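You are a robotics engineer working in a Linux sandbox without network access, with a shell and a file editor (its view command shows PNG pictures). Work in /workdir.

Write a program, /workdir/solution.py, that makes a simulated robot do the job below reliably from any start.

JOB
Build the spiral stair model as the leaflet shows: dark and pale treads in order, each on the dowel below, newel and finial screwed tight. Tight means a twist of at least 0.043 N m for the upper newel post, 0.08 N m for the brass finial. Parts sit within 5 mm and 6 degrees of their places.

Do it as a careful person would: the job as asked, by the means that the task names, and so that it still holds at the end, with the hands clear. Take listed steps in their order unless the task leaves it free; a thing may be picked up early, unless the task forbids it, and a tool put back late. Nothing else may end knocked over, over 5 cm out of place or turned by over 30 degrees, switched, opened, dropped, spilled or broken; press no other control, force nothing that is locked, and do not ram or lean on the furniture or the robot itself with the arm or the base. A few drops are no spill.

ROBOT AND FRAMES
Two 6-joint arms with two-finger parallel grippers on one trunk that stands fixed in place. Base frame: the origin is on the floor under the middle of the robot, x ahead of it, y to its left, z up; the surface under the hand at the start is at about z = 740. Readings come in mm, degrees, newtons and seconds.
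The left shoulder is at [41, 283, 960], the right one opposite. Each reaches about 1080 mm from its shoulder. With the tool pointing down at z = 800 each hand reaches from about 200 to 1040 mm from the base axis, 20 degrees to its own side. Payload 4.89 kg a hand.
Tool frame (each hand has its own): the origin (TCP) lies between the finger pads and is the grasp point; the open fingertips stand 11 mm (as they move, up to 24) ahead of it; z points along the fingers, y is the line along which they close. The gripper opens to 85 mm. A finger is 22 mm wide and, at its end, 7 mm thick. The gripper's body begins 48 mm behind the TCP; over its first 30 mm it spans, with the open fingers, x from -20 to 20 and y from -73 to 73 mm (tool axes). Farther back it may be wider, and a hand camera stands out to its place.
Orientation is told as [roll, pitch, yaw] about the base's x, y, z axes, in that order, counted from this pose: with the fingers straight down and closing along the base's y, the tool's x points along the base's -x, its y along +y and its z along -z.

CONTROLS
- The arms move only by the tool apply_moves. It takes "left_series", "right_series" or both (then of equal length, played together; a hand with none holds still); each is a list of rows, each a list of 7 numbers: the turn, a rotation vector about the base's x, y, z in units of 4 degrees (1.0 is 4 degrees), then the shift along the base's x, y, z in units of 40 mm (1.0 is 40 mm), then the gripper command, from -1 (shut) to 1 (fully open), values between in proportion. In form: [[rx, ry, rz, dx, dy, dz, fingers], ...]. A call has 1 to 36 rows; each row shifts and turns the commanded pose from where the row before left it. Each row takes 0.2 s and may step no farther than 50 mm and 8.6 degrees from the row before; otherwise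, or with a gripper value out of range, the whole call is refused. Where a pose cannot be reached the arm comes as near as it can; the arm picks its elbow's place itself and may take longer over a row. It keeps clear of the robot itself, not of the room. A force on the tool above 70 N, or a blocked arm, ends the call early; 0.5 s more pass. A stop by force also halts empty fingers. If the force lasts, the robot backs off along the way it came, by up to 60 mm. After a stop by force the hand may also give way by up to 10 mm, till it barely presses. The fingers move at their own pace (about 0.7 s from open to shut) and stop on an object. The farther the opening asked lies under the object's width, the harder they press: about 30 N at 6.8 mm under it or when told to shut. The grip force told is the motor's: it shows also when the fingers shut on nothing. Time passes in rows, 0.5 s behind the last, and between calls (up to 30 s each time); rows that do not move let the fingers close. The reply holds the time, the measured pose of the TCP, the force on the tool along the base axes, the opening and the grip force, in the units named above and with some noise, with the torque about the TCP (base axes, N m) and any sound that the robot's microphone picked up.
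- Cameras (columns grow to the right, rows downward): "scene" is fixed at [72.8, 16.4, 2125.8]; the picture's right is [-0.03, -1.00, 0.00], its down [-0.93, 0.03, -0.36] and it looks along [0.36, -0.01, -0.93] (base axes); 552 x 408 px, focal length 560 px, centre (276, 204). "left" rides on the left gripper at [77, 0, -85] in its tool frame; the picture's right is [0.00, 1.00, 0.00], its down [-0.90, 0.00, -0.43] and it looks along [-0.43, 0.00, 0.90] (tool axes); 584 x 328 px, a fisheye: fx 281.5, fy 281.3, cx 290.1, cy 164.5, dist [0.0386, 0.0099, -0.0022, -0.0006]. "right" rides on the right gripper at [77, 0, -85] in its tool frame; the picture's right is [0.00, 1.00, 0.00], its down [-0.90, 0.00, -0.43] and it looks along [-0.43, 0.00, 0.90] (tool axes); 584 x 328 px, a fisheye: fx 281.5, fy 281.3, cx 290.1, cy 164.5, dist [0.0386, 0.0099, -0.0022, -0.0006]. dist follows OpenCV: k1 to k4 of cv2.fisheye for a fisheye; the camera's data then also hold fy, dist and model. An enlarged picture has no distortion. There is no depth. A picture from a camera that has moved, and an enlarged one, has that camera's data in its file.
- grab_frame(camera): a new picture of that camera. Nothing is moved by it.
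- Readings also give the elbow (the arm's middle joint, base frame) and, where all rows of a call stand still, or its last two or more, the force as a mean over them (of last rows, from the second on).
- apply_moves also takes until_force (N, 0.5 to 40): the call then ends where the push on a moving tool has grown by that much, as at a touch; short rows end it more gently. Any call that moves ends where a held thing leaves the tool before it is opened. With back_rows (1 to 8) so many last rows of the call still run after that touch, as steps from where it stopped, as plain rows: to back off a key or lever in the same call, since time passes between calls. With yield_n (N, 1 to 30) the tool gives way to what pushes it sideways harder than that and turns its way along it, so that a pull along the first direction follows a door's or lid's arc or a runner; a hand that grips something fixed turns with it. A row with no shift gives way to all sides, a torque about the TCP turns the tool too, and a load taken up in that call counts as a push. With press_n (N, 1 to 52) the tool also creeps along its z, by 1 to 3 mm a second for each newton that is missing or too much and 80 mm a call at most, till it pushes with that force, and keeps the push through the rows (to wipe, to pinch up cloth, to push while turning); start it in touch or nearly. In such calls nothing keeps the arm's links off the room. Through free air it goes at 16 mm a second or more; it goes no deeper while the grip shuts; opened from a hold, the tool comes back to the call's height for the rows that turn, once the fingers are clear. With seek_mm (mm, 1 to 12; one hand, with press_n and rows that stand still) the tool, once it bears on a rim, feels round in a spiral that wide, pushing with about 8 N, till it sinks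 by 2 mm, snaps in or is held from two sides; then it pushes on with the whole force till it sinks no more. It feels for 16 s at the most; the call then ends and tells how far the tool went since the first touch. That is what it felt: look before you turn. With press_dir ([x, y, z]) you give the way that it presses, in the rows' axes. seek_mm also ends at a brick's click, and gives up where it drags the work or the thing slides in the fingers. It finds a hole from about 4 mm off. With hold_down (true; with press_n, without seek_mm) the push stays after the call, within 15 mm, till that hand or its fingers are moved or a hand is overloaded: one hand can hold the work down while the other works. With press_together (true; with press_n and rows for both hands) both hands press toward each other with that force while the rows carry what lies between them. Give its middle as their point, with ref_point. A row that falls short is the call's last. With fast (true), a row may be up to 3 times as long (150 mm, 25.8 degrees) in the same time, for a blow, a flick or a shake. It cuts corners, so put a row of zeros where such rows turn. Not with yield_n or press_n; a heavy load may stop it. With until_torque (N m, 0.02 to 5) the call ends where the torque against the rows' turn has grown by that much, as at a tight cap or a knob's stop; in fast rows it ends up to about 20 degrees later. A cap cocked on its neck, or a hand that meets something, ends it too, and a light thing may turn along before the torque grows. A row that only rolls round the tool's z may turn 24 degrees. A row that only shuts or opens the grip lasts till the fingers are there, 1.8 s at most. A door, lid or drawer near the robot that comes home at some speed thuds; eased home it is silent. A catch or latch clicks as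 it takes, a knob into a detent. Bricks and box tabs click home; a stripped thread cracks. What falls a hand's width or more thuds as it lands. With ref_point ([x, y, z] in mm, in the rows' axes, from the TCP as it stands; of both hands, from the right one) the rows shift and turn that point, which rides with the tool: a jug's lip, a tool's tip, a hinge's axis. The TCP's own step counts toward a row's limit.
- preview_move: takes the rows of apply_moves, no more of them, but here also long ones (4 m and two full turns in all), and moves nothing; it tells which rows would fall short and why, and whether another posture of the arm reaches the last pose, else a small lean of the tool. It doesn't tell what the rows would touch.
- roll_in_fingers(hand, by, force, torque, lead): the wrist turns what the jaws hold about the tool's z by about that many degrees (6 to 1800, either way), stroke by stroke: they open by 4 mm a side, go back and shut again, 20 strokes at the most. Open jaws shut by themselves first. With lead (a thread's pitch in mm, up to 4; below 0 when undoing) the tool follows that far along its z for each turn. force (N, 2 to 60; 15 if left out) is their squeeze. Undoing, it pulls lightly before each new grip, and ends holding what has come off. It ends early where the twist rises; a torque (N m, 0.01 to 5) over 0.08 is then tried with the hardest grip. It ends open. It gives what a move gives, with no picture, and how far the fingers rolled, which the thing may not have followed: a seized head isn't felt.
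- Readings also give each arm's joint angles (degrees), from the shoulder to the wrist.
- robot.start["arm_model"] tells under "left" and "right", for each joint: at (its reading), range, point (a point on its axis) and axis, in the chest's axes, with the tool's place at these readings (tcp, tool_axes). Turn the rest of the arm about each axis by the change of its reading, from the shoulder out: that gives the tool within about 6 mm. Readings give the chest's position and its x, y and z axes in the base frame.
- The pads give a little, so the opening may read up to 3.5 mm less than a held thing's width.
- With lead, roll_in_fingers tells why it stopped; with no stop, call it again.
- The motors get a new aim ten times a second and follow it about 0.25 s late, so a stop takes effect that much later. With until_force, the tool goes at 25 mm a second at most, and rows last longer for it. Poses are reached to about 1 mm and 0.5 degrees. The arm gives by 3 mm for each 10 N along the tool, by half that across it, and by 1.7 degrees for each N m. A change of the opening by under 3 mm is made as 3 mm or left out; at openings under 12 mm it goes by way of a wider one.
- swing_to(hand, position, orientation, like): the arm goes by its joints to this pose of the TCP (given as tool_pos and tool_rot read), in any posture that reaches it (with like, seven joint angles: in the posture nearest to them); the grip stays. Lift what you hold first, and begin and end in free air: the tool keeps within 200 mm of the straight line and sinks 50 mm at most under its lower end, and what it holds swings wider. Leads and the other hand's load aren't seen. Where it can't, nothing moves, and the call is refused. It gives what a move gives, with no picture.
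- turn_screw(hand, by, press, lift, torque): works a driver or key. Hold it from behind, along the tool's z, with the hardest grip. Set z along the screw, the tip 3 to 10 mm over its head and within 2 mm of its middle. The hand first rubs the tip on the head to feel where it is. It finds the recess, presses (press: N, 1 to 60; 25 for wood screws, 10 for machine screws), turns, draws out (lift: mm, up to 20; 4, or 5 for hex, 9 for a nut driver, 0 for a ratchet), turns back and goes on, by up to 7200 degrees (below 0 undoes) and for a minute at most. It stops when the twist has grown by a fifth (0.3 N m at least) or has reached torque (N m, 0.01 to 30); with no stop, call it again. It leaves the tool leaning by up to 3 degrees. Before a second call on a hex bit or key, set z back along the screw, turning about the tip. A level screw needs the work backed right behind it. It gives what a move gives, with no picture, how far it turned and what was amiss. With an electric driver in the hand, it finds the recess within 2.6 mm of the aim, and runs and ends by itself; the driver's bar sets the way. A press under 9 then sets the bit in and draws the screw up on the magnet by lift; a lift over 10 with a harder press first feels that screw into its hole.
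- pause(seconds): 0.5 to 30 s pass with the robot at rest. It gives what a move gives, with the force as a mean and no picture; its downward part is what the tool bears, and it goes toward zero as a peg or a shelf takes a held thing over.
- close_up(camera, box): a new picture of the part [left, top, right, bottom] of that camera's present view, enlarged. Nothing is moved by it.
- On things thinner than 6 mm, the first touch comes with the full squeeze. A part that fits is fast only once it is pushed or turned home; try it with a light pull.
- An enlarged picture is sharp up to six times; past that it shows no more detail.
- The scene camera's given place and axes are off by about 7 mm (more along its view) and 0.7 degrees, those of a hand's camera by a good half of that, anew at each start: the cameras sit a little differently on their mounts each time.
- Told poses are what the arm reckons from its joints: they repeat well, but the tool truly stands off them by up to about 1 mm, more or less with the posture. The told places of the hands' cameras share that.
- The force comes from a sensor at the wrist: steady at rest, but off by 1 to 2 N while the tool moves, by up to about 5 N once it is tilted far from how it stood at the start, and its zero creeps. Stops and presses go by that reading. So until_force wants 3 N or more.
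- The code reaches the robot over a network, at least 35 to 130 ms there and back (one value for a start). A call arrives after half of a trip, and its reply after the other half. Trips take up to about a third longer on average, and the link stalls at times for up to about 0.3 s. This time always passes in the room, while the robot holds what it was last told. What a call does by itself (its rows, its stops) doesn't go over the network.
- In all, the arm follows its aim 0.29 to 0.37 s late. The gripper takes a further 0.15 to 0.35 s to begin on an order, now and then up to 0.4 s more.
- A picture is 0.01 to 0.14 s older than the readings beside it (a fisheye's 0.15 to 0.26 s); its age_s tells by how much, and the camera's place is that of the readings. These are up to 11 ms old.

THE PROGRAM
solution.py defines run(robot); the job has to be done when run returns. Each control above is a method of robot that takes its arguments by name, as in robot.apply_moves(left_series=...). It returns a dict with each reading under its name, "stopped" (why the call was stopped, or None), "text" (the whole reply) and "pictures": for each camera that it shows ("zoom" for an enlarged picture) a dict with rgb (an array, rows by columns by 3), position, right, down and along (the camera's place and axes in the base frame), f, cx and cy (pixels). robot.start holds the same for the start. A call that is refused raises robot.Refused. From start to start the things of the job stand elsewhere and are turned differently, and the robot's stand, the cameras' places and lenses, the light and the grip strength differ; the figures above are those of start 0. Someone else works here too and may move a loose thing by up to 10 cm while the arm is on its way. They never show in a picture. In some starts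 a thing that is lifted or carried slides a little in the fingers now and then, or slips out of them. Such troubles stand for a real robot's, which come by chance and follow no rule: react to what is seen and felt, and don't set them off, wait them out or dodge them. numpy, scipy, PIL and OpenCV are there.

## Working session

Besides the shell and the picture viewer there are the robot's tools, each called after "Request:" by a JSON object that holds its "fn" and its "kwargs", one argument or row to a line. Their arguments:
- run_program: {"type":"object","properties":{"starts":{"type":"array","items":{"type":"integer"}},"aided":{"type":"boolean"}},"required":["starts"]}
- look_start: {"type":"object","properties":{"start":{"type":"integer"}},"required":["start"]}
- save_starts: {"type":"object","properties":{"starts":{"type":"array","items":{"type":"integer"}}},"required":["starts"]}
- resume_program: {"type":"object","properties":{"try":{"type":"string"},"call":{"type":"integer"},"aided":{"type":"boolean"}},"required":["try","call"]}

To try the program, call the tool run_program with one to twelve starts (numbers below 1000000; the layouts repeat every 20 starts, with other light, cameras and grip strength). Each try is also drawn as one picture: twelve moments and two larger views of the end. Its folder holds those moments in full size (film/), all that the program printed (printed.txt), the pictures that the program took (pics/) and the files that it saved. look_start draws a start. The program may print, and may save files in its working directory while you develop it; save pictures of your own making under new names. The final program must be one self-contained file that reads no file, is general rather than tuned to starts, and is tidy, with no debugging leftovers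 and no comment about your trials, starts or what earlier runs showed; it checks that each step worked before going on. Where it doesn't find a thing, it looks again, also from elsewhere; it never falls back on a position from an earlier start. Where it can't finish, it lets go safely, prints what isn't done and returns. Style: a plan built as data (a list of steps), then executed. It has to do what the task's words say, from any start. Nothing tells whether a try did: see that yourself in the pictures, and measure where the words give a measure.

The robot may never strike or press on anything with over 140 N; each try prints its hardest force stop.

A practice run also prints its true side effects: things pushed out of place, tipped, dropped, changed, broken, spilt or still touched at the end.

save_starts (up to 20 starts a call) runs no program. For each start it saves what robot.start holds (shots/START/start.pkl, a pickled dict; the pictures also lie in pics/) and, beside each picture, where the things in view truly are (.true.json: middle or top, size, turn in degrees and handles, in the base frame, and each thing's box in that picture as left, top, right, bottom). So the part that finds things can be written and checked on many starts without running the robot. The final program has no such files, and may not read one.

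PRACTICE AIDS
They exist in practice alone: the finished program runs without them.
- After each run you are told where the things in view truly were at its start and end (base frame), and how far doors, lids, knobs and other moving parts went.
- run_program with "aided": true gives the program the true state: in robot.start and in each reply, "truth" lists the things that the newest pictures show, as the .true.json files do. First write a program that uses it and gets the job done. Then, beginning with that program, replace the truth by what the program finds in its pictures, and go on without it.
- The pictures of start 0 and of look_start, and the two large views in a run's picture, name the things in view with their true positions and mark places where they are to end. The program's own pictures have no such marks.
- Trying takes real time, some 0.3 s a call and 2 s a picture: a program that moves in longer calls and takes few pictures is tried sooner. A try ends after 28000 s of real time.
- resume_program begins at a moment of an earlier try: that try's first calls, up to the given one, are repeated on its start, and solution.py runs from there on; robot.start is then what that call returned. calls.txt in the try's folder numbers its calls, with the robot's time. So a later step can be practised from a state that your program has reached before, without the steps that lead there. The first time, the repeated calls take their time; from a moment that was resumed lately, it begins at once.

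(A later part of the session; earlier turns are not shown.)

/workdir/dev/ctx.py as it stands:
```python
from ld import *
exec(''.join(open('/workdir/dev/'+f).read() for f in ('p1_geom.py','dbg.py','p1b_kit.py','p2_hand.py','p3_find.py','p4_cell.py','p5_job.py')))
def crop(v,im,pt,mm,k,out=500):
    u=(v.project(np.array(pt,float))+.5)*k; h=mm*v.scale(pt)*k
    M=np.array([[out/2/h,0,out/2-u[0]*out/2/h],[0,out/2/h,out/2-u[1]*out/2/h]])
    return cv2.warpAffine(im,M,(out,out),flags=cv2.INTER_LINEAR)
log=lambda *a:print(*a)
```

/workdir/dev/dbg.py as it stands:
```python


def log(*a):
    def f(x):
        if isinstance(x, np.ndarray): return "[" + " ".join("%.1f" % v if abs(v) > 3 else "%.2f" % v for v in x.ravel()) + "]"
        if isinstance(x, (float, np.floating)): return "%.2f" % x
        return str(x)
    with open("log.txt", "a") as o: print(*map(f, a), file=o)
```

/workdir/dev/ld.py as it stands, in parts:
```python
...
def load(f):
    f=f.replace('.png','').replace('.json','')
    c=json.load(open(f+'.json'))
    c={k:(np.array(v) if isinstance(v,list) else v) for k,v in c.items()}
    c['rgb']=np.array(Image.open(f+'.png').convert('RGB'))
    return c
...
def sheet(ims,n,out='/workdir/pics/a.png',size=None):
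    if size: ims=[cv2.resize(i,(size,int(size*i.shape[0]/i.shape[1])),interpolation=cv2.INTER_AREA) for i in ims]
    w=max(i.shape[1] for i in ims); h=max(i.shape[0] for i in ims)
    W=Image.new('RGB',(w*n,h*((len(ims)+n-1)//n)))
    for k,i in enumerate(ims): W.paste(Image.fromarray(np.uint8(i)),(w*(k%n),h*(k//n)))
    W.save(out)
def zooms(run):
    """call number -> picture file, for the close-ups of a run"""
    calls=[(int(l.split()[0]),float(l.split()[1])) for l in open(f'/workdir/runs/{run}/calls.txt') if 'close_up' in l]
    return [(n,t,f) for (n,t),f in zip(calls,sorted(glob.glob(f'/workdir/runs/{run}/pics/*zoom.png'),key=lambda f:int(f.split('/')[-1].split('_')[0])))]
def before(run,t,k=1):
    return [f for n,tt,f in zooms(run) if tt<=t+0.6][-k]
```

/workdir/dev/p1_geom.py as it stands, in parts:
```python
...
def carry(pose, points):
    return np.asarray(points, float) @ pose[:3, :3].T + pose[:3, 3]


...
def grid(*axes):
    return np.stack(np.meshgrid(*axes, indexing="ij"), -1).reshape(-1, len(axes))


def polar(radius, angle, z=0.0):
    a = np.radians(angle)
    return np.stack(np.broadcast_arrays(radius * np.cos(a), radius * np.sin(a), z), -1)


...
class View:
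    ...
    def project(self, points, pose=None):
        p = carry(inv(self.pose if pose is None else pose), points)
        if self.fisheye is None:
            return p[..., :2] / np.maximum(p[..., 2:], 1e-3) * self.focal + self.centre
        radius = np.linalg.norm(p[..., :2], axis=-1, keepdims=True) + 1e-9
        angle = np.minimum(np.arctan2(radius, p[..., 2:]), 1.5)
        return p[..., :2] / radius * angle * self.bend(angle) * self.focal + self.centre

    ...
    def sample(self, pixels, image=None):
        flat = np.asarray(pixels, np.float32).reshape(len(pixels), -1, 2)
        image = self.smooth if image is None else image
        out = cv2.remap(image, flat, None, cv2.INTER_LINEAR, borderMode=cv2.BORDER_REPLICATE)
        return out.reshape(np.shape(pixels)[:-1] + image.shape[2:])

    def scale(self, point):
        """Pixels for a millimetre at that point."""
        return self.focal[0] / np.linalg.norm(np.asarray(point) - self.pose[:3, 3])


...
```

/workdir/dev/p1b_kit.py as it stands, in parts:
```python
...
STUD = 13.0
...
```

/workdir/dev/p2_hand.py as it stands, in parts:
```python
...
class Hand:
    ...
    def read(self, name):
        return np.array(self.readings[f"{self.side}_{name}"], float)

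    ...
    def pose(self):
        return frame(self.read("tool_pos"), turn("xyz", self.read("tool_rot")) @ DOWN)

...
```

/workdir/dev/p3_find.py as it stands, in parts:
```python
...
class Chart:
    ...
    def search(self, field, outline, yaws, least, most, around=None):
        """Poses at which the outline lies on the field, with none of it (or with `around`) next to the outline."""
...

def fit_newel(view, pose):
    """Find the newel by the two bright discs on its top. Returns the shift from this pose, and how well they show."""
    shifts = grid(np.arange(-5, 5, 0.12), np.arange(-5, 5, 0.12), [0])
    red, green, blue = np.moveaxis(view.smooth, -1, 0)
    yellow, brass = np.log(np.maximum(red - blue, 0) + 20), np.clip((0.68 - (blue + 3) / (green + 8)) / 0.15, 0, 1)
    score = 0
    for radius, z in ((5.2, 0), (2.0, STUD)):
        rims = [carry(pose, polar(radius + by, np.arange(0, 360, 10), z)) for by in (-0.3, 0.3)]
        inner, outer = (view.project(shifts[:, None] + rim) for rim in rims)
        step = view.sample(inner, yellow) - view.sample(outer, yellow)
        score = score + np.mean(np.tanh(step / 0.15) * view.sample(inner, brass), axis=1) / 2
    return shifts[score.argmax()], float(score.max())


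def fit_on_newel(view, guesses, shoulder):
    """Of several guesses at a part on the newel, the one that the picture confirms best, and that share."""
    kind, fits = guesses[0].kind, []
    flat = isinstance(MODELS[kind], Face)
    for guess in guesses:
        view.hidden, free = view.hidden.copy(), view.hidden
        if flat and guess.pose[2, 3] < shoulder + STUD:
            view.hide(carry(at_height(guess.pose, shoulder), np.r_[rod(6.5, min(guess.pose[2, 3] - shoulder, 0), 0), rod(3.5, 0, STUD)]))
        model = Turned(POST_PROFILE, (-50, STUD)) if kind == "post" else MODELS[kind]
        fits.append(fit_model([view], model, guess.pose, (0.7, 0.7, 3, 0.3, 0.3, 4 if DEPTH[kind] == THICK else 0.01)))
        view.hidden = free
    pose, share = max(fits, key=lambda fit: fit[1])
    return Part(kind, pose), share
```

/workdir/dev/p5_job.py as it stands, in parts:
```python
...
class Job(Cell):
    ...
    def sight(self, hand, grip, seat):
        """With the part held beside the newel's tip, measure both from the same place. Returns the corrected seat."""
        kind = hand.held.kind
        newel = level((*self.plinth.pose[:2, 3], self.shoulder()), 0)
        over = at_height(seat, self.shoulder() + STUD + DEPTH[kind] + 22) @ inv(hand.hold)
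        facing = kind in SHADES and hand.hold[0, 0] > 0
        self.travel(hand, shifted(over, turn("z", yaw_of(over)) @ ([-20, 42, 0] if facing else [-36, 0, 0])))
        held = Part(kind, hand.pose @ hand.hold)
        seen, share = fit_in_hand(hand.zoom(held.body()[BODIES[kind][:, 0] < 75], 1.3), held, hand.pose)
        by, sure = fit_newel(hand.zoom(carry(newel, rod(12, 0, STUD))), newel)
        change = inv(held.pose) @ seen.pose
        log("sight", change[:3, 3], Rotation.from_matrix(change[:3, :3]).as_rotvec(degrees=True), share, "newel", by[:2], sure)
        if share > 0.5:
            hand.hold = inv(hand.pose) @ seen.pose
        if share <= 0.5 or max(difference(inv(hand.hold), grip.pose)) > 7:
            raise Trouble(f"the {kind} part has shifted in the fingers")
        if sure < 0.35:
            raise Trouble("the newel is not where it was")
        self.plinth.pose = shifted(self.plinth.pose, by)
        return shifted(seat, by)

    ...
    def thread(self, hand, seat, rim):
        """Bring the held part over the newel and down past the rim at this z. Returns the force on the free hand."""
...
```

```bash
cd /workdir/dev; python3 - <<'E'
s=open('p3_find.py').read()
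a=s.index('def fit_newel'); b=s.index('def fit_on_newel')
s=s[:a]+'''def fit_newel(view, pose):
    """Find the newel by the four rims on its top. Returns the shift from this pose, and how well they show."""
    shifts = grid(np.arange(-5, 5, 0.12), np.arange(-5, 5, 0.12), [0])
    light = np.log(cv2.GaussianBlur(view.rgb, (0, 0), 0.12 * view.scale(pose[:3, 3])) + 15)
    brass = np.clip((light[..., 1] - light[..., 2] - 0.3) / 0.15, 0, 1)
    score = 0
    for radius, z in ((6.0, -1.0), (5.2, 0), (3.0, STUD - 1.2), (2.0, STUD)):
        rims = [carry(pose, polar(radius + by, np.arange(0, 360, 10), z)) for by in (-0.2, 0.2)]
        inner, outer = (view.project(shifts[:, None] + rim) for rim in rims)
        step = np.linalg.norm(view.sample(inner, light) - view.sample(outer, light), axis=2)
        score = score + np.mean(np.tanh(step / 0.25) * view.sample(inner, brass), axis=1) / 4
    return shifts[score.argmax()], float(score.max())


'''+s[b:]
open('p3_find.py','w').write(s)
E
sed -i 's/if sure < 0.35:/if sure < 0.38:/' p5_job.py
cd ..; grep -H -B2 "no clear way\|stopped on its" runs/020*/log.txt | cut -c15-135 | grep -v '^$'
```

```text
100/log.txt-inspect pale [-0.11 0.42 0.27] 0.06 1.00
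100/log.txt-grip left (-9, 0, 32) 32.30
100/log.txt:!! TROUBLE the left hand has no clear way t 506.20
100/log.txt-grip right (-9, 0, 32) 32.30
100/log.txt-stopped right ): the held thing left the tool; the commanded pose is now the measured  [469.7 45.2 913.4] [-0
100/log.txt:!! TROUBLE the right hand was stopped on its way t 592.10
100/log.txt-inspect pale [0.07 0.63 0.24] 0.06 1.00
100/log.txt-grip left (-9, 0, 32) 32.30
100/log.txt:!! TROUBLE the left hand has no clear way t 696.60
102/log.txt-inspect pale [1.23 0.52 -0.51] 0.04 1.00
102/log.txt-grip right (-9, 0, 32) 32.30
102/log.txt:!! TROUBLE the right hand has no clear way t 1170.50
103/log.txt-inspect pale [0.11 -0.01 0.43] 0.11 1.00
103/log.txt-grip left (-9, 0, 32) 32.30
103/log.txt:!! TROUBLE the left hand has no clear way t 1176.80
103/log.txt-inspect dark [0.20 0.23 0.45] 0.15 1.00
103/log.txt-grip right (-9, 0, 32) 32.30
103/log.txt:!! TROUBLE the right hand has no clear way t 1300.70
104/log.txt-inspect dark [-1.59 0.92 -0.51] 0.24 0.96
104/log.txt-grip left (0, 180, 30) 32.70
104/log.txt:!! TROUBLE the left hand has no clear way t 128.50
107/log.txt-inspect pale [0.39 0.02 0.18] 0.14 1.00
107/log.txt-grip right (-9, 0, 32) 32.50
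107/log.txt:!! TROUBLE the right hand has no clear way t 540.10
107/log.txt-inspect pale [-1.02 -0.07 0.05] 0.28 0.99
107/log.txt-grip left (-9, 0, 15) 32.00
107/log.txt:!! TROUBLE the left hand has no clear way t 717.50
107/log.txt-inspect pale [-1.08 -0.53 -0.02] 0.29 0.99
107/log.txt-grip left (-9, 0, 15) 32.00
107/log.txt:!! TROUBLE the left hand has no clear way t 1067.20
```

```bash
cd /workdir; sed -n 109,138p runs/020_start107/log.txt | cut -c1-130 | grep -v "^plinth\|^stock"; echo; grep -n -v "sink\|^stopped.*force on" runs/020_start108/log.txt | awk -F: '$1>150 && $1<375' | cut -c1-125 | grep -v "inspect\|plinth\|:seat 7\|:seat 6"; grep -c "left the tool" runs/020*/log.txt | tr '\n' ' '
```

```text
stopped left : the force on the tool changed by as much as was asked; the commanded p [600.0 42.4 768.6] [-1.90 0.30 -0.20]
flat pale [784.7 641.2] 0.40
inspect pale [-2.07 0.71 0.19] 0.22 1.00
grip right (-9, 0, 15) 32.00
stopped right ): the held thing left the tool; the commanded pose is now the measured  [598.9 43.8 802.4] [-0.10 0.40 -0.30]
!! TROUBLE the pale part slipped out t 796.30
flat pale [385.0 743.7] 0.43
flat pale [703.9 743.0] 0.41
inspect pale [-0.89 -0.23 0.34] 0.31 1.00
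grip left (-9, 0, 0) 32.00
sight [2.65 -0.40 -0.34] [-0.06 0.12 0.24] 0.90 newel [-4.5 -4.8] 0.43
stopped left : the force on the tool changed by as much as was asked; the commanded p [735.0 -118.3 908.3] [-1.00 -0.10 0.90]
missed 11.09
stopped left : the force on the tool changed by as much as was asked; the commanded p [736.6 -118.4 908.3] [-0.60 0.50 0.90]
missed 11.11
stopped left : the force on the tool changed by as much as was asked; the commanded p [736.0 -116.8 908.4] [-0.30 0.20 0.90]
missed 11.24
stopped left : the force on the tool changed by as much as was asked; the commanded p [734.1 -117.6 908.2] [-0.70 0.40 0.90]
missed 11.01
stopped left : the force on the tool changed by as much as was asked; the commanded p [733.6 -118.3 908.2] [-0.40 -0.20 0.00]
missed 11.01
stopped left : the force on the tool changed by as much as was asked; the commanded p [734.0 -119.1 908.1] [-0.50 0.00 1.40]
missed 10.94
stopped left : the force on the tool changed by as much as was asked; the commanded p [735.5 -120.1 908.0] [-0.60 0.50 1.10]
missed 10.84
!! TROUBLE the pale part does not go on the newel t 944.60

152:missed -0.84
153:on [1.22 -0.04]
155:seat -0.61
156:placed [1.14 0.01 -0.22] 0.94 1.63 1.00
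157:== state 6 t 720.40 call 412
158:post [0.91 0.67 0.34] 0.08 0.91
160:grip right (0, 0, 0) 12.10
161:sight [2.63 2.06 -2.13] [-0.57 0.90 0.51] 0.94 newel [-2.00 0.28] 0.39
181:caught [1.85 0.53 2.27]
182:roll [551.5 8.3 969.8] 360.00 None
183:roll [552.1 8.0 969.5] 360.00 None
184:roll [552.4 8.2 968.3] 360.00 None
185:roll [552.7 8.2 967.7] 360.00 None
186:roll [552.7 8.3 967.5] 1.00 the twist at the wrist rose to the torque asked for
187:tight -1.30
188:placed [0.36 -0.10 -0.42] 0.00 0.13 0.94
189:== state 7 t 953.20 call 483
191:grip left (-9, 0, 48) 32.90
192:sight [-1.84 1.50 0.34] [-0.03 -0.69 1.12] 0.81 newel [-1.76 -2.96] 0.52
202:missed -3.36
203:on [-1.64 0.99]
224:seat 106.76
231:seat 102.96
237:seat 98.52
243:seat 15.47
245:seat 15.93
247:seat 13.07
249:seat 13.68
250:!! TROUBLE the pale part does not go down to its seat t 1154.70
252:flat pale [782.5 -708.9] 0.41
253:stock pa pa pa da pa la br br
256:grip left (-9, 0, 48) 32.90
257:sight [-1.92 1.50 -1.37] [-0.02 -0.31 -1.14] 0.77 newel [-2.96 -2.60] 0.50
261:missed -1.02
264:missed -1.73
265:on [-2.26 0.17]
286:seat 107.61
307:seat 94.40
315:seat 92.25
330:seat 13.56
332:seat 13.46
334:seat 13.12
336:seat 13.42
337:!! TROUBLE the pale part does not go down to its seat t 1473.20
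339:stock pa pa da pa la br br
342:grip right (-9, 0, 48) 32.90
343:sight [-0.31 0.34 -0.69] [-0.04 -0.46 -0.11] 0.86 newel [-0.32 1.48] 0.72
344:on [0.13 -0.30]
346:seat -0.91
347:placed [0.50 0.37 -1.32] 0.01 0.16 0.92
348:== state 8 t 1635.50 call 886
350:grip left (-9, 0, 32) 32.50
351:sight [-1.00 1.80 0.36] [0.02 0.46 1.07] 0.81 newel [0.28 -1.04] 0.57
352:on [0.22 0.15]
355:seat -0.00
356:placed [0.36 0.21 -0.53] 0.07 0.18 0.64
357:== state 9 t 1704.60 call 917
359:grip right (-9, 0, 32) 32.50
360:sight [-1.26 1.51 0.48] [0.02 0.29 1.15] 0.74 newel [-0.56 0.88] 0.98
361:on [0.12 0.21]
363:seat -0.38
364:placed [0.76 -0.32 -1.13] 0.01 0.21 0.84
365:== state 10 t 1766.90 call 945
367:grip right (-9, 0, 32) 32.50
368:sight [-1.89 1.64 0.55] [0.02 0.43 0.45] 0.77 newel [-0.32 -0.20] 1.00
369:on [-0.09 -0.14]
371:seat -0.14
372:placed [0.65 -0.11 -0.57] -0.20 0.61 0.91
373:== state 11 t 1822.60 call 972
374:!! TROUBLE no pale part is to be had t 1822.60
runs/020_start100/log.txt:1 runs/020_start101/log.txt:0 runs/020_start102/log.txt:0 runs/020_start103/log.txt:0 runs/020_start104/log.txt:0 runs/020_start105/log.txt:0 runs/020_start106/log.txt:0 runs/020_start107/log.txt:1 runs/020_start108/log.txt:0 runs/020_start109/log.txt:0 
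```

```bash
cd /workdir; sed -n 203,232p runs/020_start108/log.txt | cut -c1-130 | sed 's/the force on the tool changed by as much as was asked; the commanded//' | tr '\n' ';'; cd dev; cat > t2.py <<'E'
from ctx import *
def pick(run,t0,ks): return [f for n,t,f in zooms(run) if t>t0][ks]
fs=[pick('020_start108',1160,slice(0,8))[k] for k in (1,3)]+[pick('020_start108',1480,slice(0,8))[k] for k in (0,1)]+[pick('020_start100',593,slice(0,8))[k] for k in (3,7)]
sheet([load(f)['rgb'] for f in fs],3,size=480)
E
python3 t2.py
```

```text
on [-1.64 0.99];stopped left :  p [545.0 -0.50 1003.6] [-0.90 -1.70 -3.9];stopped left :  p [544.8 -0.60 1003.5] [-1.30 -1.90 -2.80];stopped left :  p [544.8 -0.50 1001.9] [-1.30 -2.20 -5.9];stopped left :  p [544.8 -0.60 1001.6] [-1.30 -1.40 -4.2];stopped left :  p [544.8 -0.70 1001.2] [-0.90 -1.40 -3.2];stopped left :  p [544.6 -0.60 1000.1] [-1.00 -1.80 -5.9];stopped left :  p [544.6 -0.70 1000.1] [-1.30 -1.60 -3.8];stopped left :  p [544.7 -0.70 999.5] [-0.80 -1.40 -3.6];stopped left :  p [544.6 -0.70 999.4] [-1.20 -1.40 -3.1];stopped left :  p [544.9 -0.80 998.2] [-0.70 -2.00 -5.1];stopped left :  p [544.7 -0.80 997.9] [-1.20 -1.60 -3.8];stopped left :  p [544.8 -0.50 996.9] [-1.20 -1.90 -4.3];stopped left :  p [544.7 -0.80 996.3] [-1.20 -1.30 -3.9];stopped left :  p [544.7 -0.80 995.7] [-1.10 -1.80 -4.0];stopped left :  p [544.7 -0.80 995.1] [-1.30 -1.40 -4.5];stopped left :  p [544.7 -0.80 994.6] [-1.20 -1.10 -3.6];stopped left :  p [544.6 -1.10 994.4] [-1.00 -1.10 -2.90];stopped left :  p [544.5 -1.00 993.8] [-0.80 -1.20 -4.2];stopped left :  p [544.6 -1.10 993.4] [-1.00 -1.20 -3.1];stopped left :  p [544.7 -1.10 993.1] [-0.90 -0.80 -3.2];seat 106.76;stopped left :  p [544.9 -1.00 992.0] [0.00 -1.60 -2.40];stopped left :  p [544.9 -1.10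 991.7] [0.00 -1.30 -2.30];stopped left :  p [545.0 -1.20 990.9] [-1.10 -1.80 -3.1];stopped left :  p [545.0 -1.40 990.2] [-1.20 -1.30 -2.60];stopped left :  p [545.0 -1.40 989.6] [-0.70 -1.70 -2.50];stopped left :  p [545.0 -1.50 989.2] [-0.90 -1.20 -1.70];seat 102.96;stopped left :  p [544.5 -0.80 988.8] [-0.80 -1.10 -2.30];
```

View /workdir/pics/a.png

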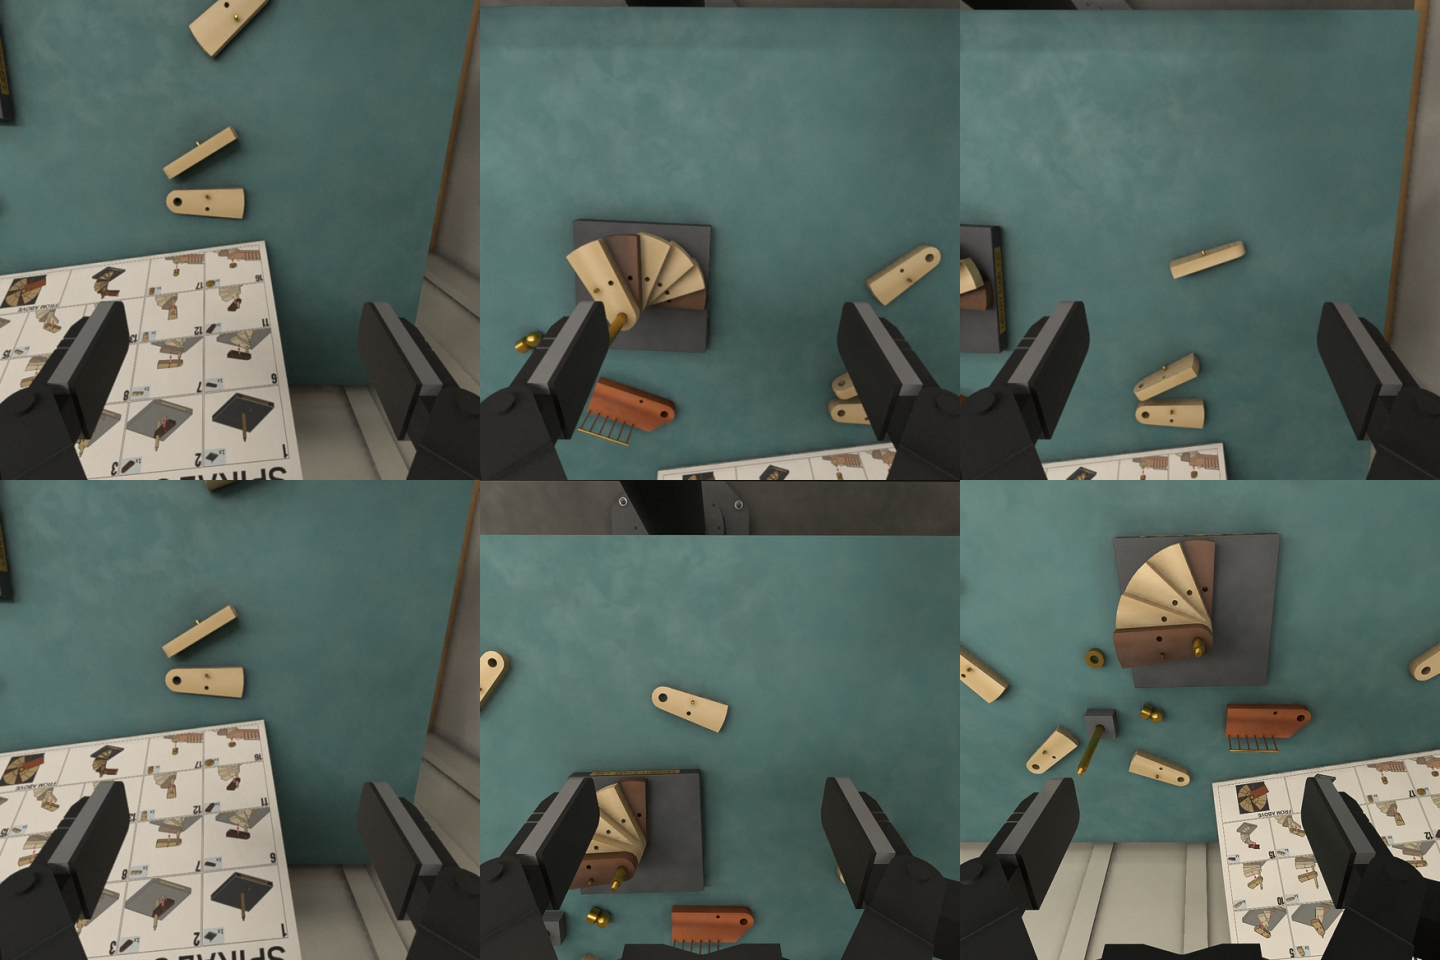

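```bash
cd /workdir
cd dev; cat > t2.py <<'E'
from ctx import *
L=[(102,1441.7),(103,1987.8),(102,1490.9)]
fs=[before(f'020_start{s}',t) for s,t in L]+[[f for n,t,f in zooms(f'020_start{s}')][23] for s in (103,105,109)]
sheet([load(f)['rgb'] for f in fs],3,size=420)
E
python3 t2.py; grep -H -B3 "finial part is not" ../runs/020*/log.txt | grep "finial" | grep -v '!!' | cut -c17-120; sed -n 220,222p ../runs/020_start102/log.txt; sed -n 9,22p ../runs/020_start107/log.txt | cut -c1-110
```

```text
t102/log.txt-inspect finial [-1.15 1.65 -0.75] 14.77 0.47
t103/log.txt-inspect finial [0.22 0.11 0.21] 0.60 0.78
t103/log.txt-inspect finial [-2.30 -6.4 -0.14] 2.69 0.53
t103/log.txt-inspect finial [0.42 -0.72 -0.18] 12.40 0.54
t105/log.txt-inspect finial [-0.17 -0.49 -0.59] 1.91 0.62
t105/log.txt-inspect finial [-2.55 1.35 -0.19] 4.73 0.52
t109/log.txt-brass finial [882.6 -65.5 750.6] [-0.78 -0.62 0.01] 0.97
t109/log.txt-inspect finial [0.00 0.00 0.00] 0.00 0.00
stock br
plinth [560.8 104.7 763.9] -175.09 0.31
!! TROUBLE the plinth is not where it was t 1490.90
== state 0 t 104.80 call 49
brass collar [604.8 -555.8 752.4] [-0.00 0.00 1.00] 1.00
brass finial [913.0 -151.2 751.0] [-0.79 -0.61 0.02] 0.93
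inspect finial [0.08 0.17 0.03] 0.67 0.75
grip right (13, 0, 0) 22.10
stopped right ): the force on the tool changed by as much as was asked; the commanded  [505.3 -219.5 766.6] [-
inspect finial [2.58 5.1 -0.56] 2.57 0.60
grip left (13, 180, -30) 22.40
stopped left : the force on the tool changed by as much as was asked; the commanded p [493.0 -220.1 766.6] [-3
inspect finial [0.35 0.99 -0.22] 13.42 0.59
grip right (0, 0, 0) 22.40
stock pa pa pa pa pa pa pa pa da da da pa la po br br
plinth [750.0 -106.8 762.2] 5.70 0.83
dowel -84.29 [0.28 0.28 0.27 0.50]
```

View /workdir/pics/a.png

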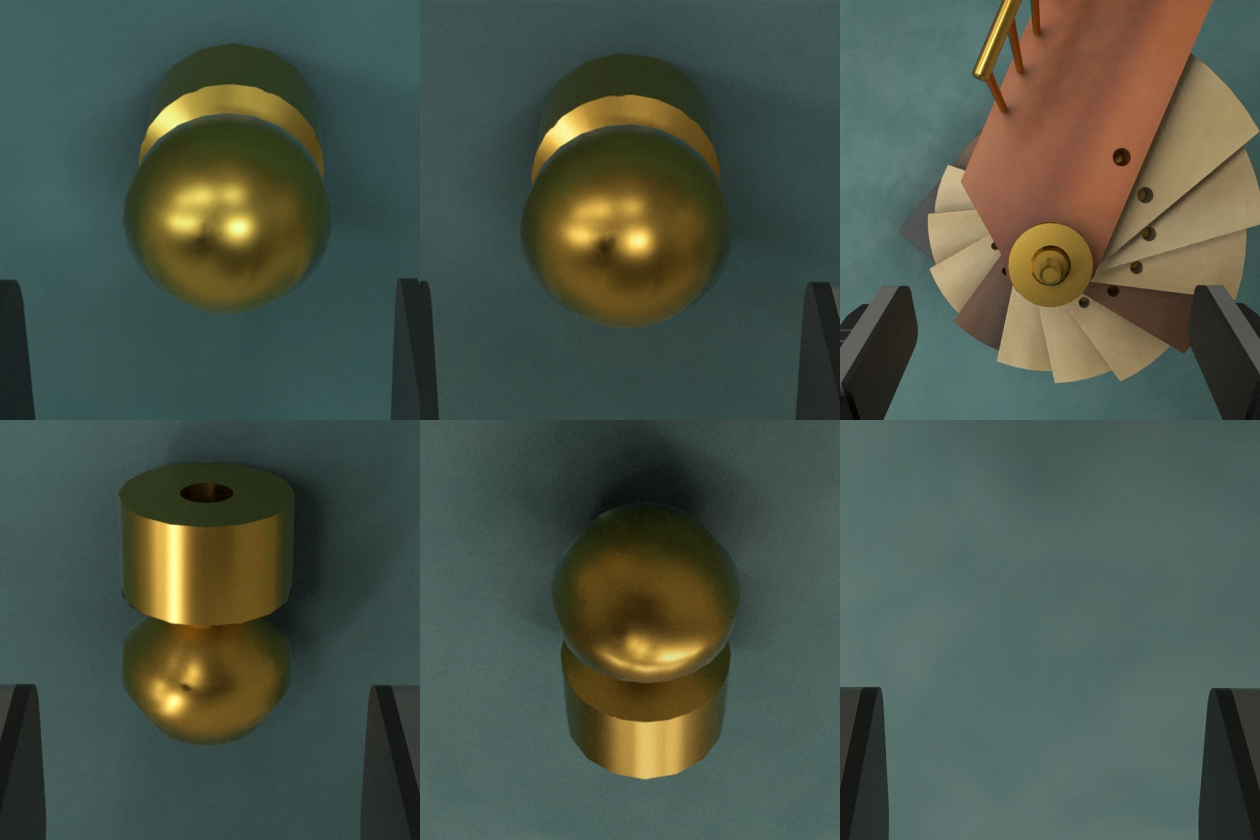

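```bash
cd /workdir; python3 - <<'E'
import re,glob,numpy as np
num=lambda s:[float(x) for x in re.findall(r'-?\d+\.?\d*',s)]
by={}
for f in sorted(glob.glob('runs/020*/log.txt')):
    g=k=None
    for l in open(f):
        if l.startswith('inspect'): k=l.split()[1]
        if l.startswith('grip'): g=re.search(r'\(.*\)',l).group()
        key=(k if k not in('pale','dark') else g)
        if l.startswith('sight'):
            v=num(l); by.setdefault(key,dict(s=[],p=[],m=0,seat=[]))['s'].append(v[:7])
            if max(map(abs,v[:3]))>3.2 or max(map(abs,v[3:6]))>2 or v[6]<0.68: print(f[14:17],k,g,l.strip())
        if l.startswith('placed'): by[key]['p'].append(num(l))
        if l.startswith('missed'): by[key]['m']+=1
        if l.startswith('seat'): by[key]['seat'].append(num(l)[0])
np.set_printoptions(precision=1,suppress=True,linewidth=200)
for k,d in by.items():
    s,p=np.array(d['s']),np.array(d['p'])
    print(k,len(s),'missed',d['m'],'sd',s[:,:6].std(0),'placed',len(p),np.abs(p[:,:5]).max(0) if len(p) else '',p[:,5].min() if len(p) else '','seat>3:',sum(x>3 for x in d['seat']))
E
grep -h -A9 "inspect post" runs/020_start10[23]/log.txt | grep -v "sink\|missed\|stopped" | cut -c1-110| tail -14; grep -h "roll\|tight\|caught" runs/020_start10[23]/log.txt | cut -c1-70
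```

```text
100 pale (-9, 0, 32) sight [3.8 1.06 0.27] [-0.01 1.45 0.47] 0.84 newel [0.04 1.36] 0.99
103 dark (-9, 0, 32) sight [3.9 -0.21 0.64] [0.03 0.45 0.23] 0.73 newel [-0.56 -1.40] 0.98
104 pale (-9, 0, 32) sight [3.6 -0.18 -0.10] [0.04 0.60 -0.10] 0.78 newel [0.16 -0.20] 0.62
109 dark (-9, 0, 32) sight [2.42 1.32 0.51] [0.00 -0.01 -0.61] 0.67 newel [1.00 -0.08] 0.98
(-9, 0, 32) 54 missed 0 sd [1.8 1.1 0.6 0.  0.7 0.8] placed 50 [1.2 0.7 3.2 1.2 0.8] 0.61 seat>3: 0
post 18 missed 21 sd [0.8 1.3 0.6 0.3 0.3 0.7] placed 3 [0.6 0.3 1.1 0.  0.1] 0.92 seat>3: 0
(-9, 0, 48) 4 missed 3 sd [1.3 0.5 0.6 0.  0.3 0.8] placed 2 [0.9 0.9 1.3 0.3 0.4] 0.88 seat>3: 14
(-9, 0, 15) 9 missed 0 sd [1.5 1.1 0.5 0.  0.3 0.6] placed 8 [1.2 0.5 1.5 1.1 1.7] 0.81 seat>3: 0
landing 2 missed 0 sd [0.5 1.3 0.1 0.  0.  0.6] placed 2 [1.1 0.4 3.1 0.5 0.9] 0.58 seat>3: 0
collar 2 missed 1 sd [0.3 1.2 0.3 0.  0.  0. ] placed 2 [3.1 1.  1.  0.  1. ] 0.99 seat>3: 3
(0, 180, 30) 4 missed 0 sd [1.4 1.  0.2 0.  0.2 0.8] placed 4 [0.3 0.3 1.1 0.7 0.7] 0.88 seat>3: 0
(0, 180, 44) 1 missed 0 sd [0. 0. 0. 0. 0. 0.] placed 1 [0.  0.  0.9 0.3 0.8] 0.86 seat>3: 0
(-9, 0, 0) 2 missed 11 sd [1.7 0.6 0.1 0.  0.1 0.8] placed 1 [1.1 0.  0.2 0.9 1.6] 1.0 seat>3: 0
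!! TROUBLE the newel is not where it was t 690.40
stock pa pa pa pa pa da la po br br
plinth [606.2 -4.3 762.2] 177.54 0.76
post [1.95 -0.01 0.06] 0.08 0.93
inspect post [-0.13 -0.22 0.96] 1.17 0.73
grip right (0, 45, 0) 12.20
sight [2.02 0.76 -1.25] [-0.10 0.60 -0.53] 0.90 newel [-1.04 -1.64] 0.34
!! TROUBLE the newel is not where it was t 770.60
stock pa pa pa pa pa da la po br br
plinth [606.5 -5.1 761.9] 177.56 0.78
post [3.8 -0.99 -0.18] 0.05 0.93
inspect post [-0.30 0.04 0.74] 0.65 0.66
grip right (0, -45, 0) 12.20
sight [0.12 -0.76 -0.36] [0.07 0.20 0.48] 0.89 newel [0.52 0.88] 0.38
caught [1.31 0.28 2.26]
roll [558.1 102.4 968.9] 360.00 None
roll [558.0 101.9 967.7] 360.00 None
roll [558.2 102.4 966.5] 360.00 None
roll [558.8 102.4 965.5] 320.00 the twist at the wrist rose to the tor
roll [558.7 102.6 965.5] 0.00 the twist at the wrist rose to the torqu
tight -2.46
caught [0.28 0.16 3.9]
roll [606.7 -2.40 968.9] 360.00 None
roll [606.8 -2.70 968.0] 360.00 None
roll [606.7 -2.70 967.9] 360.00 None
roll [606.4 -2.40 967.0] 360.00 None
roll [608.1 -4.5 967.1] 1.00 the twist at the wrist rose to the torque
tight 0.86
```

```bash
cd /workdir/dev; ls; wc -l p*.py x_run.py dbg.py; cat build.sh; cat p1_geom.py
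```

```text
base.py
build.sh
col.py
ctx.py
dbg.py
ld.py
m0.npy
m1.py
m2.py
m3.py
p1_geom.py
p1b_kit.py
p2_hand.py
p3_find.py
p4_cell.py
p5_job.py
raw.py
reach.py
t1.py
t2.py
t3.py
t_find.py
t_newel.py
t_plan.py
x1.py
x_fin.py
x_post.py
x_run.py
  297 p1_geom.py
  139 p1b_kit.py
  231 p2_hand.py
  209 p3_find.py
  244 p4_cell.py
  310 p5_job.py
   37 x_run.py
    8 dbg.py
 1475 total
cd /workdir/dev; cat p1_geom.py dbg.py p1b_kit.py p2_hand.py p3_find.py p4_cell.py p5_job.py "$@" > ../solution.py; python3 -c "import ast;ast.parse(open('/workdir/solution.py').read())"
from itertools import islice

import cv2
import numpy as np
from scipy.optimize import least_squares
from scipy.spatial.transform import Rotation


# ---------------------------------------------------------------- frames

def unit(v):
    v = np.asarray(v, float)
    return v / (np.linalg.norm(v, axis=-1, keepdims=True) + 1e-12)


def wrap(angle):
    return (angle + 180.0) % 360.0 - 180.0


def turn(axis, angle):
    return Rotation.from_euler(axis, angle, degrees=True).as_matrix()


def frame(position=(0, 0, 0), axes=None):
    pose = np.eye(4)
    pose[:3, 3] = position
    if axes is not None:
        pose[:3, :3] = axes
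    return pose


def level(position, yaw):
    return frame(position, turn("z", yaw))


def nudge(six):
    """A small motion: shift in mm, then rotation vector in degrees."""
    return frame(six[:3], Rotation.from_rotvec(six[3:6], degrees=True).as_matrix())


def shifted(pose, by):
    return frame(by) @ pose


def raised(pose, by):
    return shifted(pose, (0, 0, by))


def at_height(pose, z):
    return raised(pose, z - pose[2, 3])


def carry(pose, points):
    return np.asarray(points, float) @ pose[:3, :3].T + pose[:3, 3]


def yaw_of(pose):
    return float(np.degrees(np.arctan2(pose[1, 0], pose[0, 0])))


def tilt_of(pose):
    return float(np.degrees(np.arccos(np.clip(pose[2, 2], -1, 1))))


def difference(a, b):
    """Distance and angle between two poses."""
    return np.linalg.norm(a[:3, 3] - b[:3, 3]), np.degrees(Rotation.from_matrix(a[:3, :3].T @ b[:3, :3]).magnitude())


def grid(*axes):
    return np.stack(np.meshgrid(*axes, indexing="ij"), -1).reshape(-1, len(axes))


def polar(radius, angle, z=0.0):
    a = np.radians(angle)
    return np.stack(np.broadcast_arrays(radius * np.cos(a), radius * np.sin(a), z), -1)


inv = np.linalg.inv
DOWN = np.diag([-1.0, 1.0, -1.0])


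def tool(position, yaw, lean=0.0):
    """Tool pose with the fingers down; a positive lean lifts the camera's side."""
    return frame(position, turn("z", yaw) @ turn("y", lean) @ DOWN)


# ---------------------------------------------------------------- pictures

class View:
    """A picture and the camera that took it; mount corrects the camera's told place."""

    def __init__(self, data, mount=None):
        self.rgb = np.asarray(data["rgb"], np.float32)[..., :3]
        axes = np.array([data["right"], data["down"], data["along"]], float).T
        self.told = frame(data["position"], Rotation.from_matrix(axes).as_matrix())
        self.pose = self.told if mount is None else self.told @ mount
        self.focal = np.array([data["f"], data.get("fy", data["f"])], float)
        self.centre = np.array([data["cx"], data["cy"]], float)
        self.fisheye = np.array(data["dist"], float) if data.get("model") == "fisheye" else None
        self.size = np.array(self.rgb.shape[1::-1])
        self.smooth = cv2.GaussianBlur(self.rgb, (0, 0), 0.8)
        self.hidden = np.zeros(self.rgb.shape[:2], np.uint8)
        if self.fisheye is None:
            self.centre -= 0.5

    def bend(self, angle):
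        return np.polyval(np.r_[self.fisheye[::-1], 1.0], angle * angle)

    def project(self, points, pose=None):
        p = carry(inv(self.pose if pose is None else pose), points)
        if self.fisheye is None:
            return p[..., :2] / np.maximum(p[..., 2:], 1e-3) * self.focal + self.centre
        radius = np.linalg.norm(p[..., :2], axis=-1, keepdims=True) + 1e-9
        angle = np.minimum(np.arctan2(radius, p[..., 2:]), 1.5)
        return p[..., :2] / radius * angle * self.bend(angle) * self.focal + self.centre

    def rays(self, pixels):
        xy = (np.asarray(pixels, float) - self.centre) / self.focal
        if self.fisheye is None:
            z = np.ones_like(xy[..., :1])
        else:
            angle = bent = np.linalg.norm(xy, axis=-1, keepdims=True) + 1e-9
            for _ in range(8):
                angle = bent / self.bend(angle)
            xy, z = xy / bent * np.sin(angle), np.cos(angle)
        return unit(np.concatenate([xy, z], -1) @ self.pose[:3, :3].T)

    def on_plane(self, pixels, z):
        rays, eye = self.rays(pixels), self.pose[:3, 3]
        return eye + rays * (z - eye[2]) / rays[..., 2:]

    def inside(self, pixels, margin=2):
        return np.all((pixels >= margin) & (pixels <= self.size - 1 - margin), axis=-1)

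    def hide(self, points):
        """Mark the pixels that this cluster of points covers as unusable."""
        cv2.fillConvexPoly(self.hidden, cv2.convexHull(np.int32(np.clip(self.project(points), -8000, 8000))), 1)

    def shows(self, points):
        pixels = self.project(points)
        return self.inside(pixels, 4) & (self.sample(pixels, self.hidden) == 0)

    def sample(self, pixels, image=None):
        flat = np.asarray(pixels, np.float32).reshape(len(pixels), -1, 2)
        image = self.smooth if image is None else image
        out = cv2.remap(image, flat, None, cv2.INTER_LINEAR, borderMode=cv2.BORDER_REPLICATE)
        return out.reshape(np.shape(pixels)[:-1] + image.shape[2:])

    def scale(self, point):
        """Pixels for a millimetre at that point."""
        return self.focal[0] / np.linalg.norm(np.asarray(point) - self.pose[:3, 3])


# ---------------------------------------------------------------- models that are fitted to the edges in a picture

def along_polygon(corners, spacing):
    """Points on the sides of an anticlockwise polygon, with their directions."""
    points, directions = [], []
    for a, b in zip(corners, np.roll(corners, -1, axis=0)):
        count = max(1, int(round(np.linalg.norm(b - a) / spacing)))
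        for share in (np.arange(count) + 0.5) / count:
            points.append(a + share * (b - a))
            directions.append(unit(b - a))
    return np.array(points), np.array(directions)


def along_circle(centre, radius, count, hole=False):
    angles = np.arange(count) * 360.0 / count
    return np.asarray(centre) + polar(radius, angles), polar(1.0, angles + (-90 if hole else 90))


class Face:
    """The rims of a flat face at z = 0; the face lies to the left of each rim's direction."""

    def __init__(self, *rims):
        self.points, self.directions = (np.concatenate(part) for part in zip(*rims))

    def edges(self, view, pose):
        """Model points on edges, and the outward direction of each in the picture."""
        def image(points):
            return view.project(carry(pose, points))
        pixels = image(self.points)
        normal = unit(image(self.points + 0.1 * self.directions) - pixels)[:, ::-1] * [1, -1]
        outward = image(self.points + 0.1 * np.cross(self.directions, [0, 0, 1.0])) - pixels
        return self.points, normal * np.sign(np.sum(outward * normal, axis=1))[:, None]

    @staticmethod
    def cue(colour):
        """How much each place across an edge looks like the first end of the face's colour."""
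        face = colour[:, :4].mean(axis=1, keepdims=True)
        away = np.linalg.norm(colour - face, axis=2) / (np.linalg.norm(face, axis=2) + 20)
        before = np.maximum.accumulate(np.pad(away, ((0, 0), (6, 0)))[:, :-10], axis=1)
        return (away[:, 4:] - away[:, :-4]) / (1 + (before / 0.12) ** 2)


class Turned:
    """A brass part turned about z, known by its silhouette. profile: (radius, z) pairs going up; span: the z range to use."""

    def __init__(self, profile, span=(-1e3, 1e3)):
        self.profile = np.array([(0, profile[0][1])] + list(profile) + [(0, profile[-1][1])], float)
        self.normals = unit(np.diff(self.profile, axis=0))[:, ::-1] * [1, -1]
        self.rings = polar(self.profile[:, :1], np.arange(0, 360, 7.5), self.profile[:, 1:])
        self.span = span

    def contour(self, eye):
        """Points where the lines of sight from the eye graze the surface."""
        points = []
        for k, (a, b, (out, up)) in enumerate(zip(self.profile, self.profile[1:], self.normals)):
            if out > 0.01:
                radius, z = np.linspace(a, b, int(np.linalg.norm(b - a) / 1.2) + 3)[1:-1].T
                cosine = (radius + up / out * (z - eye[2])) / (np.hypot(*eye[:2]) + 1e-6)
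                for side in (1, -1):
                    angle = np.arctan2(eye[1], eye[0]) + side * np.arccos(np.clip(cosine, -1, 1))
                    points.append(polar(radius, np.degrees(angle), z)[np.abs(cosine) < 1])
            if k:
                ring = self.rings[k]
                facing = [np.sum((n[0] * unit(ring * [1, 1, 0]) + [0, 0, n[1]]) * (eye - ring), axis=1) > 0 for n in self.normals[k - 1:k + 1]]
                points.append(ring[facing[0] != facing[1]][::int(np.ceil(9 / a[0]))])
        points = np.concatenate(points)
        return points[(points[:, 2] >= self.span[0]) & (points[:, 2] <= self.span[1])]

    def mask(self, view, pose):
        mask = np.zeros(view.rgb.shape[:2], np.uint8)
        rings = np.clip(view.project(carry(pose, self.rings)), -4000, 4000)
        for a, b in zip(rings, rings[1:]):
            cv2.fillConvexPoly(mask, cv2.convexHull(np.int32(np.round(16 * np.r_[a, b]))), 1, cv2.LINE_8, 4)
        return mask.astype(np.float32)

    def edges(self, view, pose):
        soft = cv2.GaussianBlur(self.mask(view, pose), (0, 0), 1.5)
        points = self.contour(carry(inv(pose), view.pose[:3, 3]))
        pixels = view.project(carry(pose, points))
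        keep = view.inside(pixels) & (view.sample(pixels, soft) < 0.8)
        if not keep.any():
            return np.zeros((0, 3)), np.zeros((0, 2))
        slope = [view.sample(pixels[keep] - d, soft) - view.sample(pixels[keep] + d, soft) for d in np.eye(2)]
        return points[keep], unit(np.stack(slope, -1))

    @staticmethod
    def cue(colour):
        """Brass has less blue in it than anything round it."""
        blue = (colour[..., 2] + 3) / (colour[..., 1] + 8)
        return 0.4 * (blue[:, 4:] - blue[:, :-4]) * (blue[:, :-4] < 0.62)


def match_edges(view, model, pose, reach):
    """Look across each model edge, up to reach mm. Returns (points, pixels, normals) and how many were in view."""
    points, normal = model.edges(view, pose)
    if not len(points):
        return (points, normal, normal), 0
    pixels = view.project(carry(pose, points))
    span = int(np.clip(reach * view.scale(pose[:3, 3]), 2, 45)) + 3
    offsets = np.arange(-span, span + 0.1, 0.5)
    line = pixels[:, None] + offsets[:, None] * normal[:, None]
    tangent = normal[:, None, ::-1] * [1, -1]
    colour = np.mean([view.sample(line + k * tangent) for k in (-2.4, -1.2, 0, 1.2, 2.4)], axis=0)
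    cue = model.cue(colour)
    change = np.linalg.norm(colour[:, 4:] - colour[:, :-4], axis=2)
    rows, last = np.arange(len(points)), cue.shape[1] - 2
    best = np.clip(cue.argmax(axis=1), 1, last)
    for _ in range(4):
        best = np.clip(best - 1 + np.argmax([change[rows, best + k] for k in (-1, 0, 1)], axis=0), 1, last)
    a, b, c = (change[rows, best + k] for k in (-1, 0, 1))
    offset = offsets[best + 2] + 0.5 * np.clip(0.5 * (a - c) / np.minimum(a - 2 * b + c, -1e-9), -1, 1)
    seen = view.inside(line[:, 0]) & view.inside(line[:, -1]) & view.shows(carry(pose, points))
    good = seen & (cue.max(axis=1) > 0.02) & (best > 1) & (best < last)
    return (points[good], (pixels + offset[:, None] * normal)[good], normal[good]), int(seen.sum())


def misses(view, matches, pose, camera=None):
    """How far, in mm, the model's edges lie from the matched ones."""
    points, pixels, normal = matches
    return np.sum((view.project(carry(pose, points), camera) - pixels) * normal, axis=1) / view.scale(pose[:3, 3])


def fit_model(views, model, pose, slack, reaches=(3.0, 1.5, 0.7, 0.5)):
    """Refine a part's pose. slack: how far it may be off (3 x mm, 3 x degrees) in its own axes.

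    Returns the pose and the share of the model's edges that the pictures confirm.
    """
    start, six, share, slack = pose, np.zeros(6), 0.0, np.array(slack, float)
    pixel = 1 / views[0].scale(pose[:3, 3])
    for reach in reaches:
        matches, seen = zip(*(match_edges(view, model, pose, reach) for view in views))
        if sum(len(m[0]) for m in matches) < 12:
            return start, 0.0

        def errors(x):
            return np.concatenate([misses(view, m, start @ nudge(x)) for view, m in zip(views, matches)])

        grain = max(0.15 * reach, 0.35 * pixel)
        six = least_squares(lambda x: np.r_[errors(x) / np.sqrt(grain ** 2 + errors(x) ** 2 / 2), x / slack], six,
                            x_scale=np.minimum(slack, 1.0), max_nfev=15, ftol=1e-4).x
        pose = start @ nudge(six)
        share = np.sum(np.abs(errors(six)) < max(0.25, pixel)) / max(sum(seen), 36)
    return pose, float(share)
```

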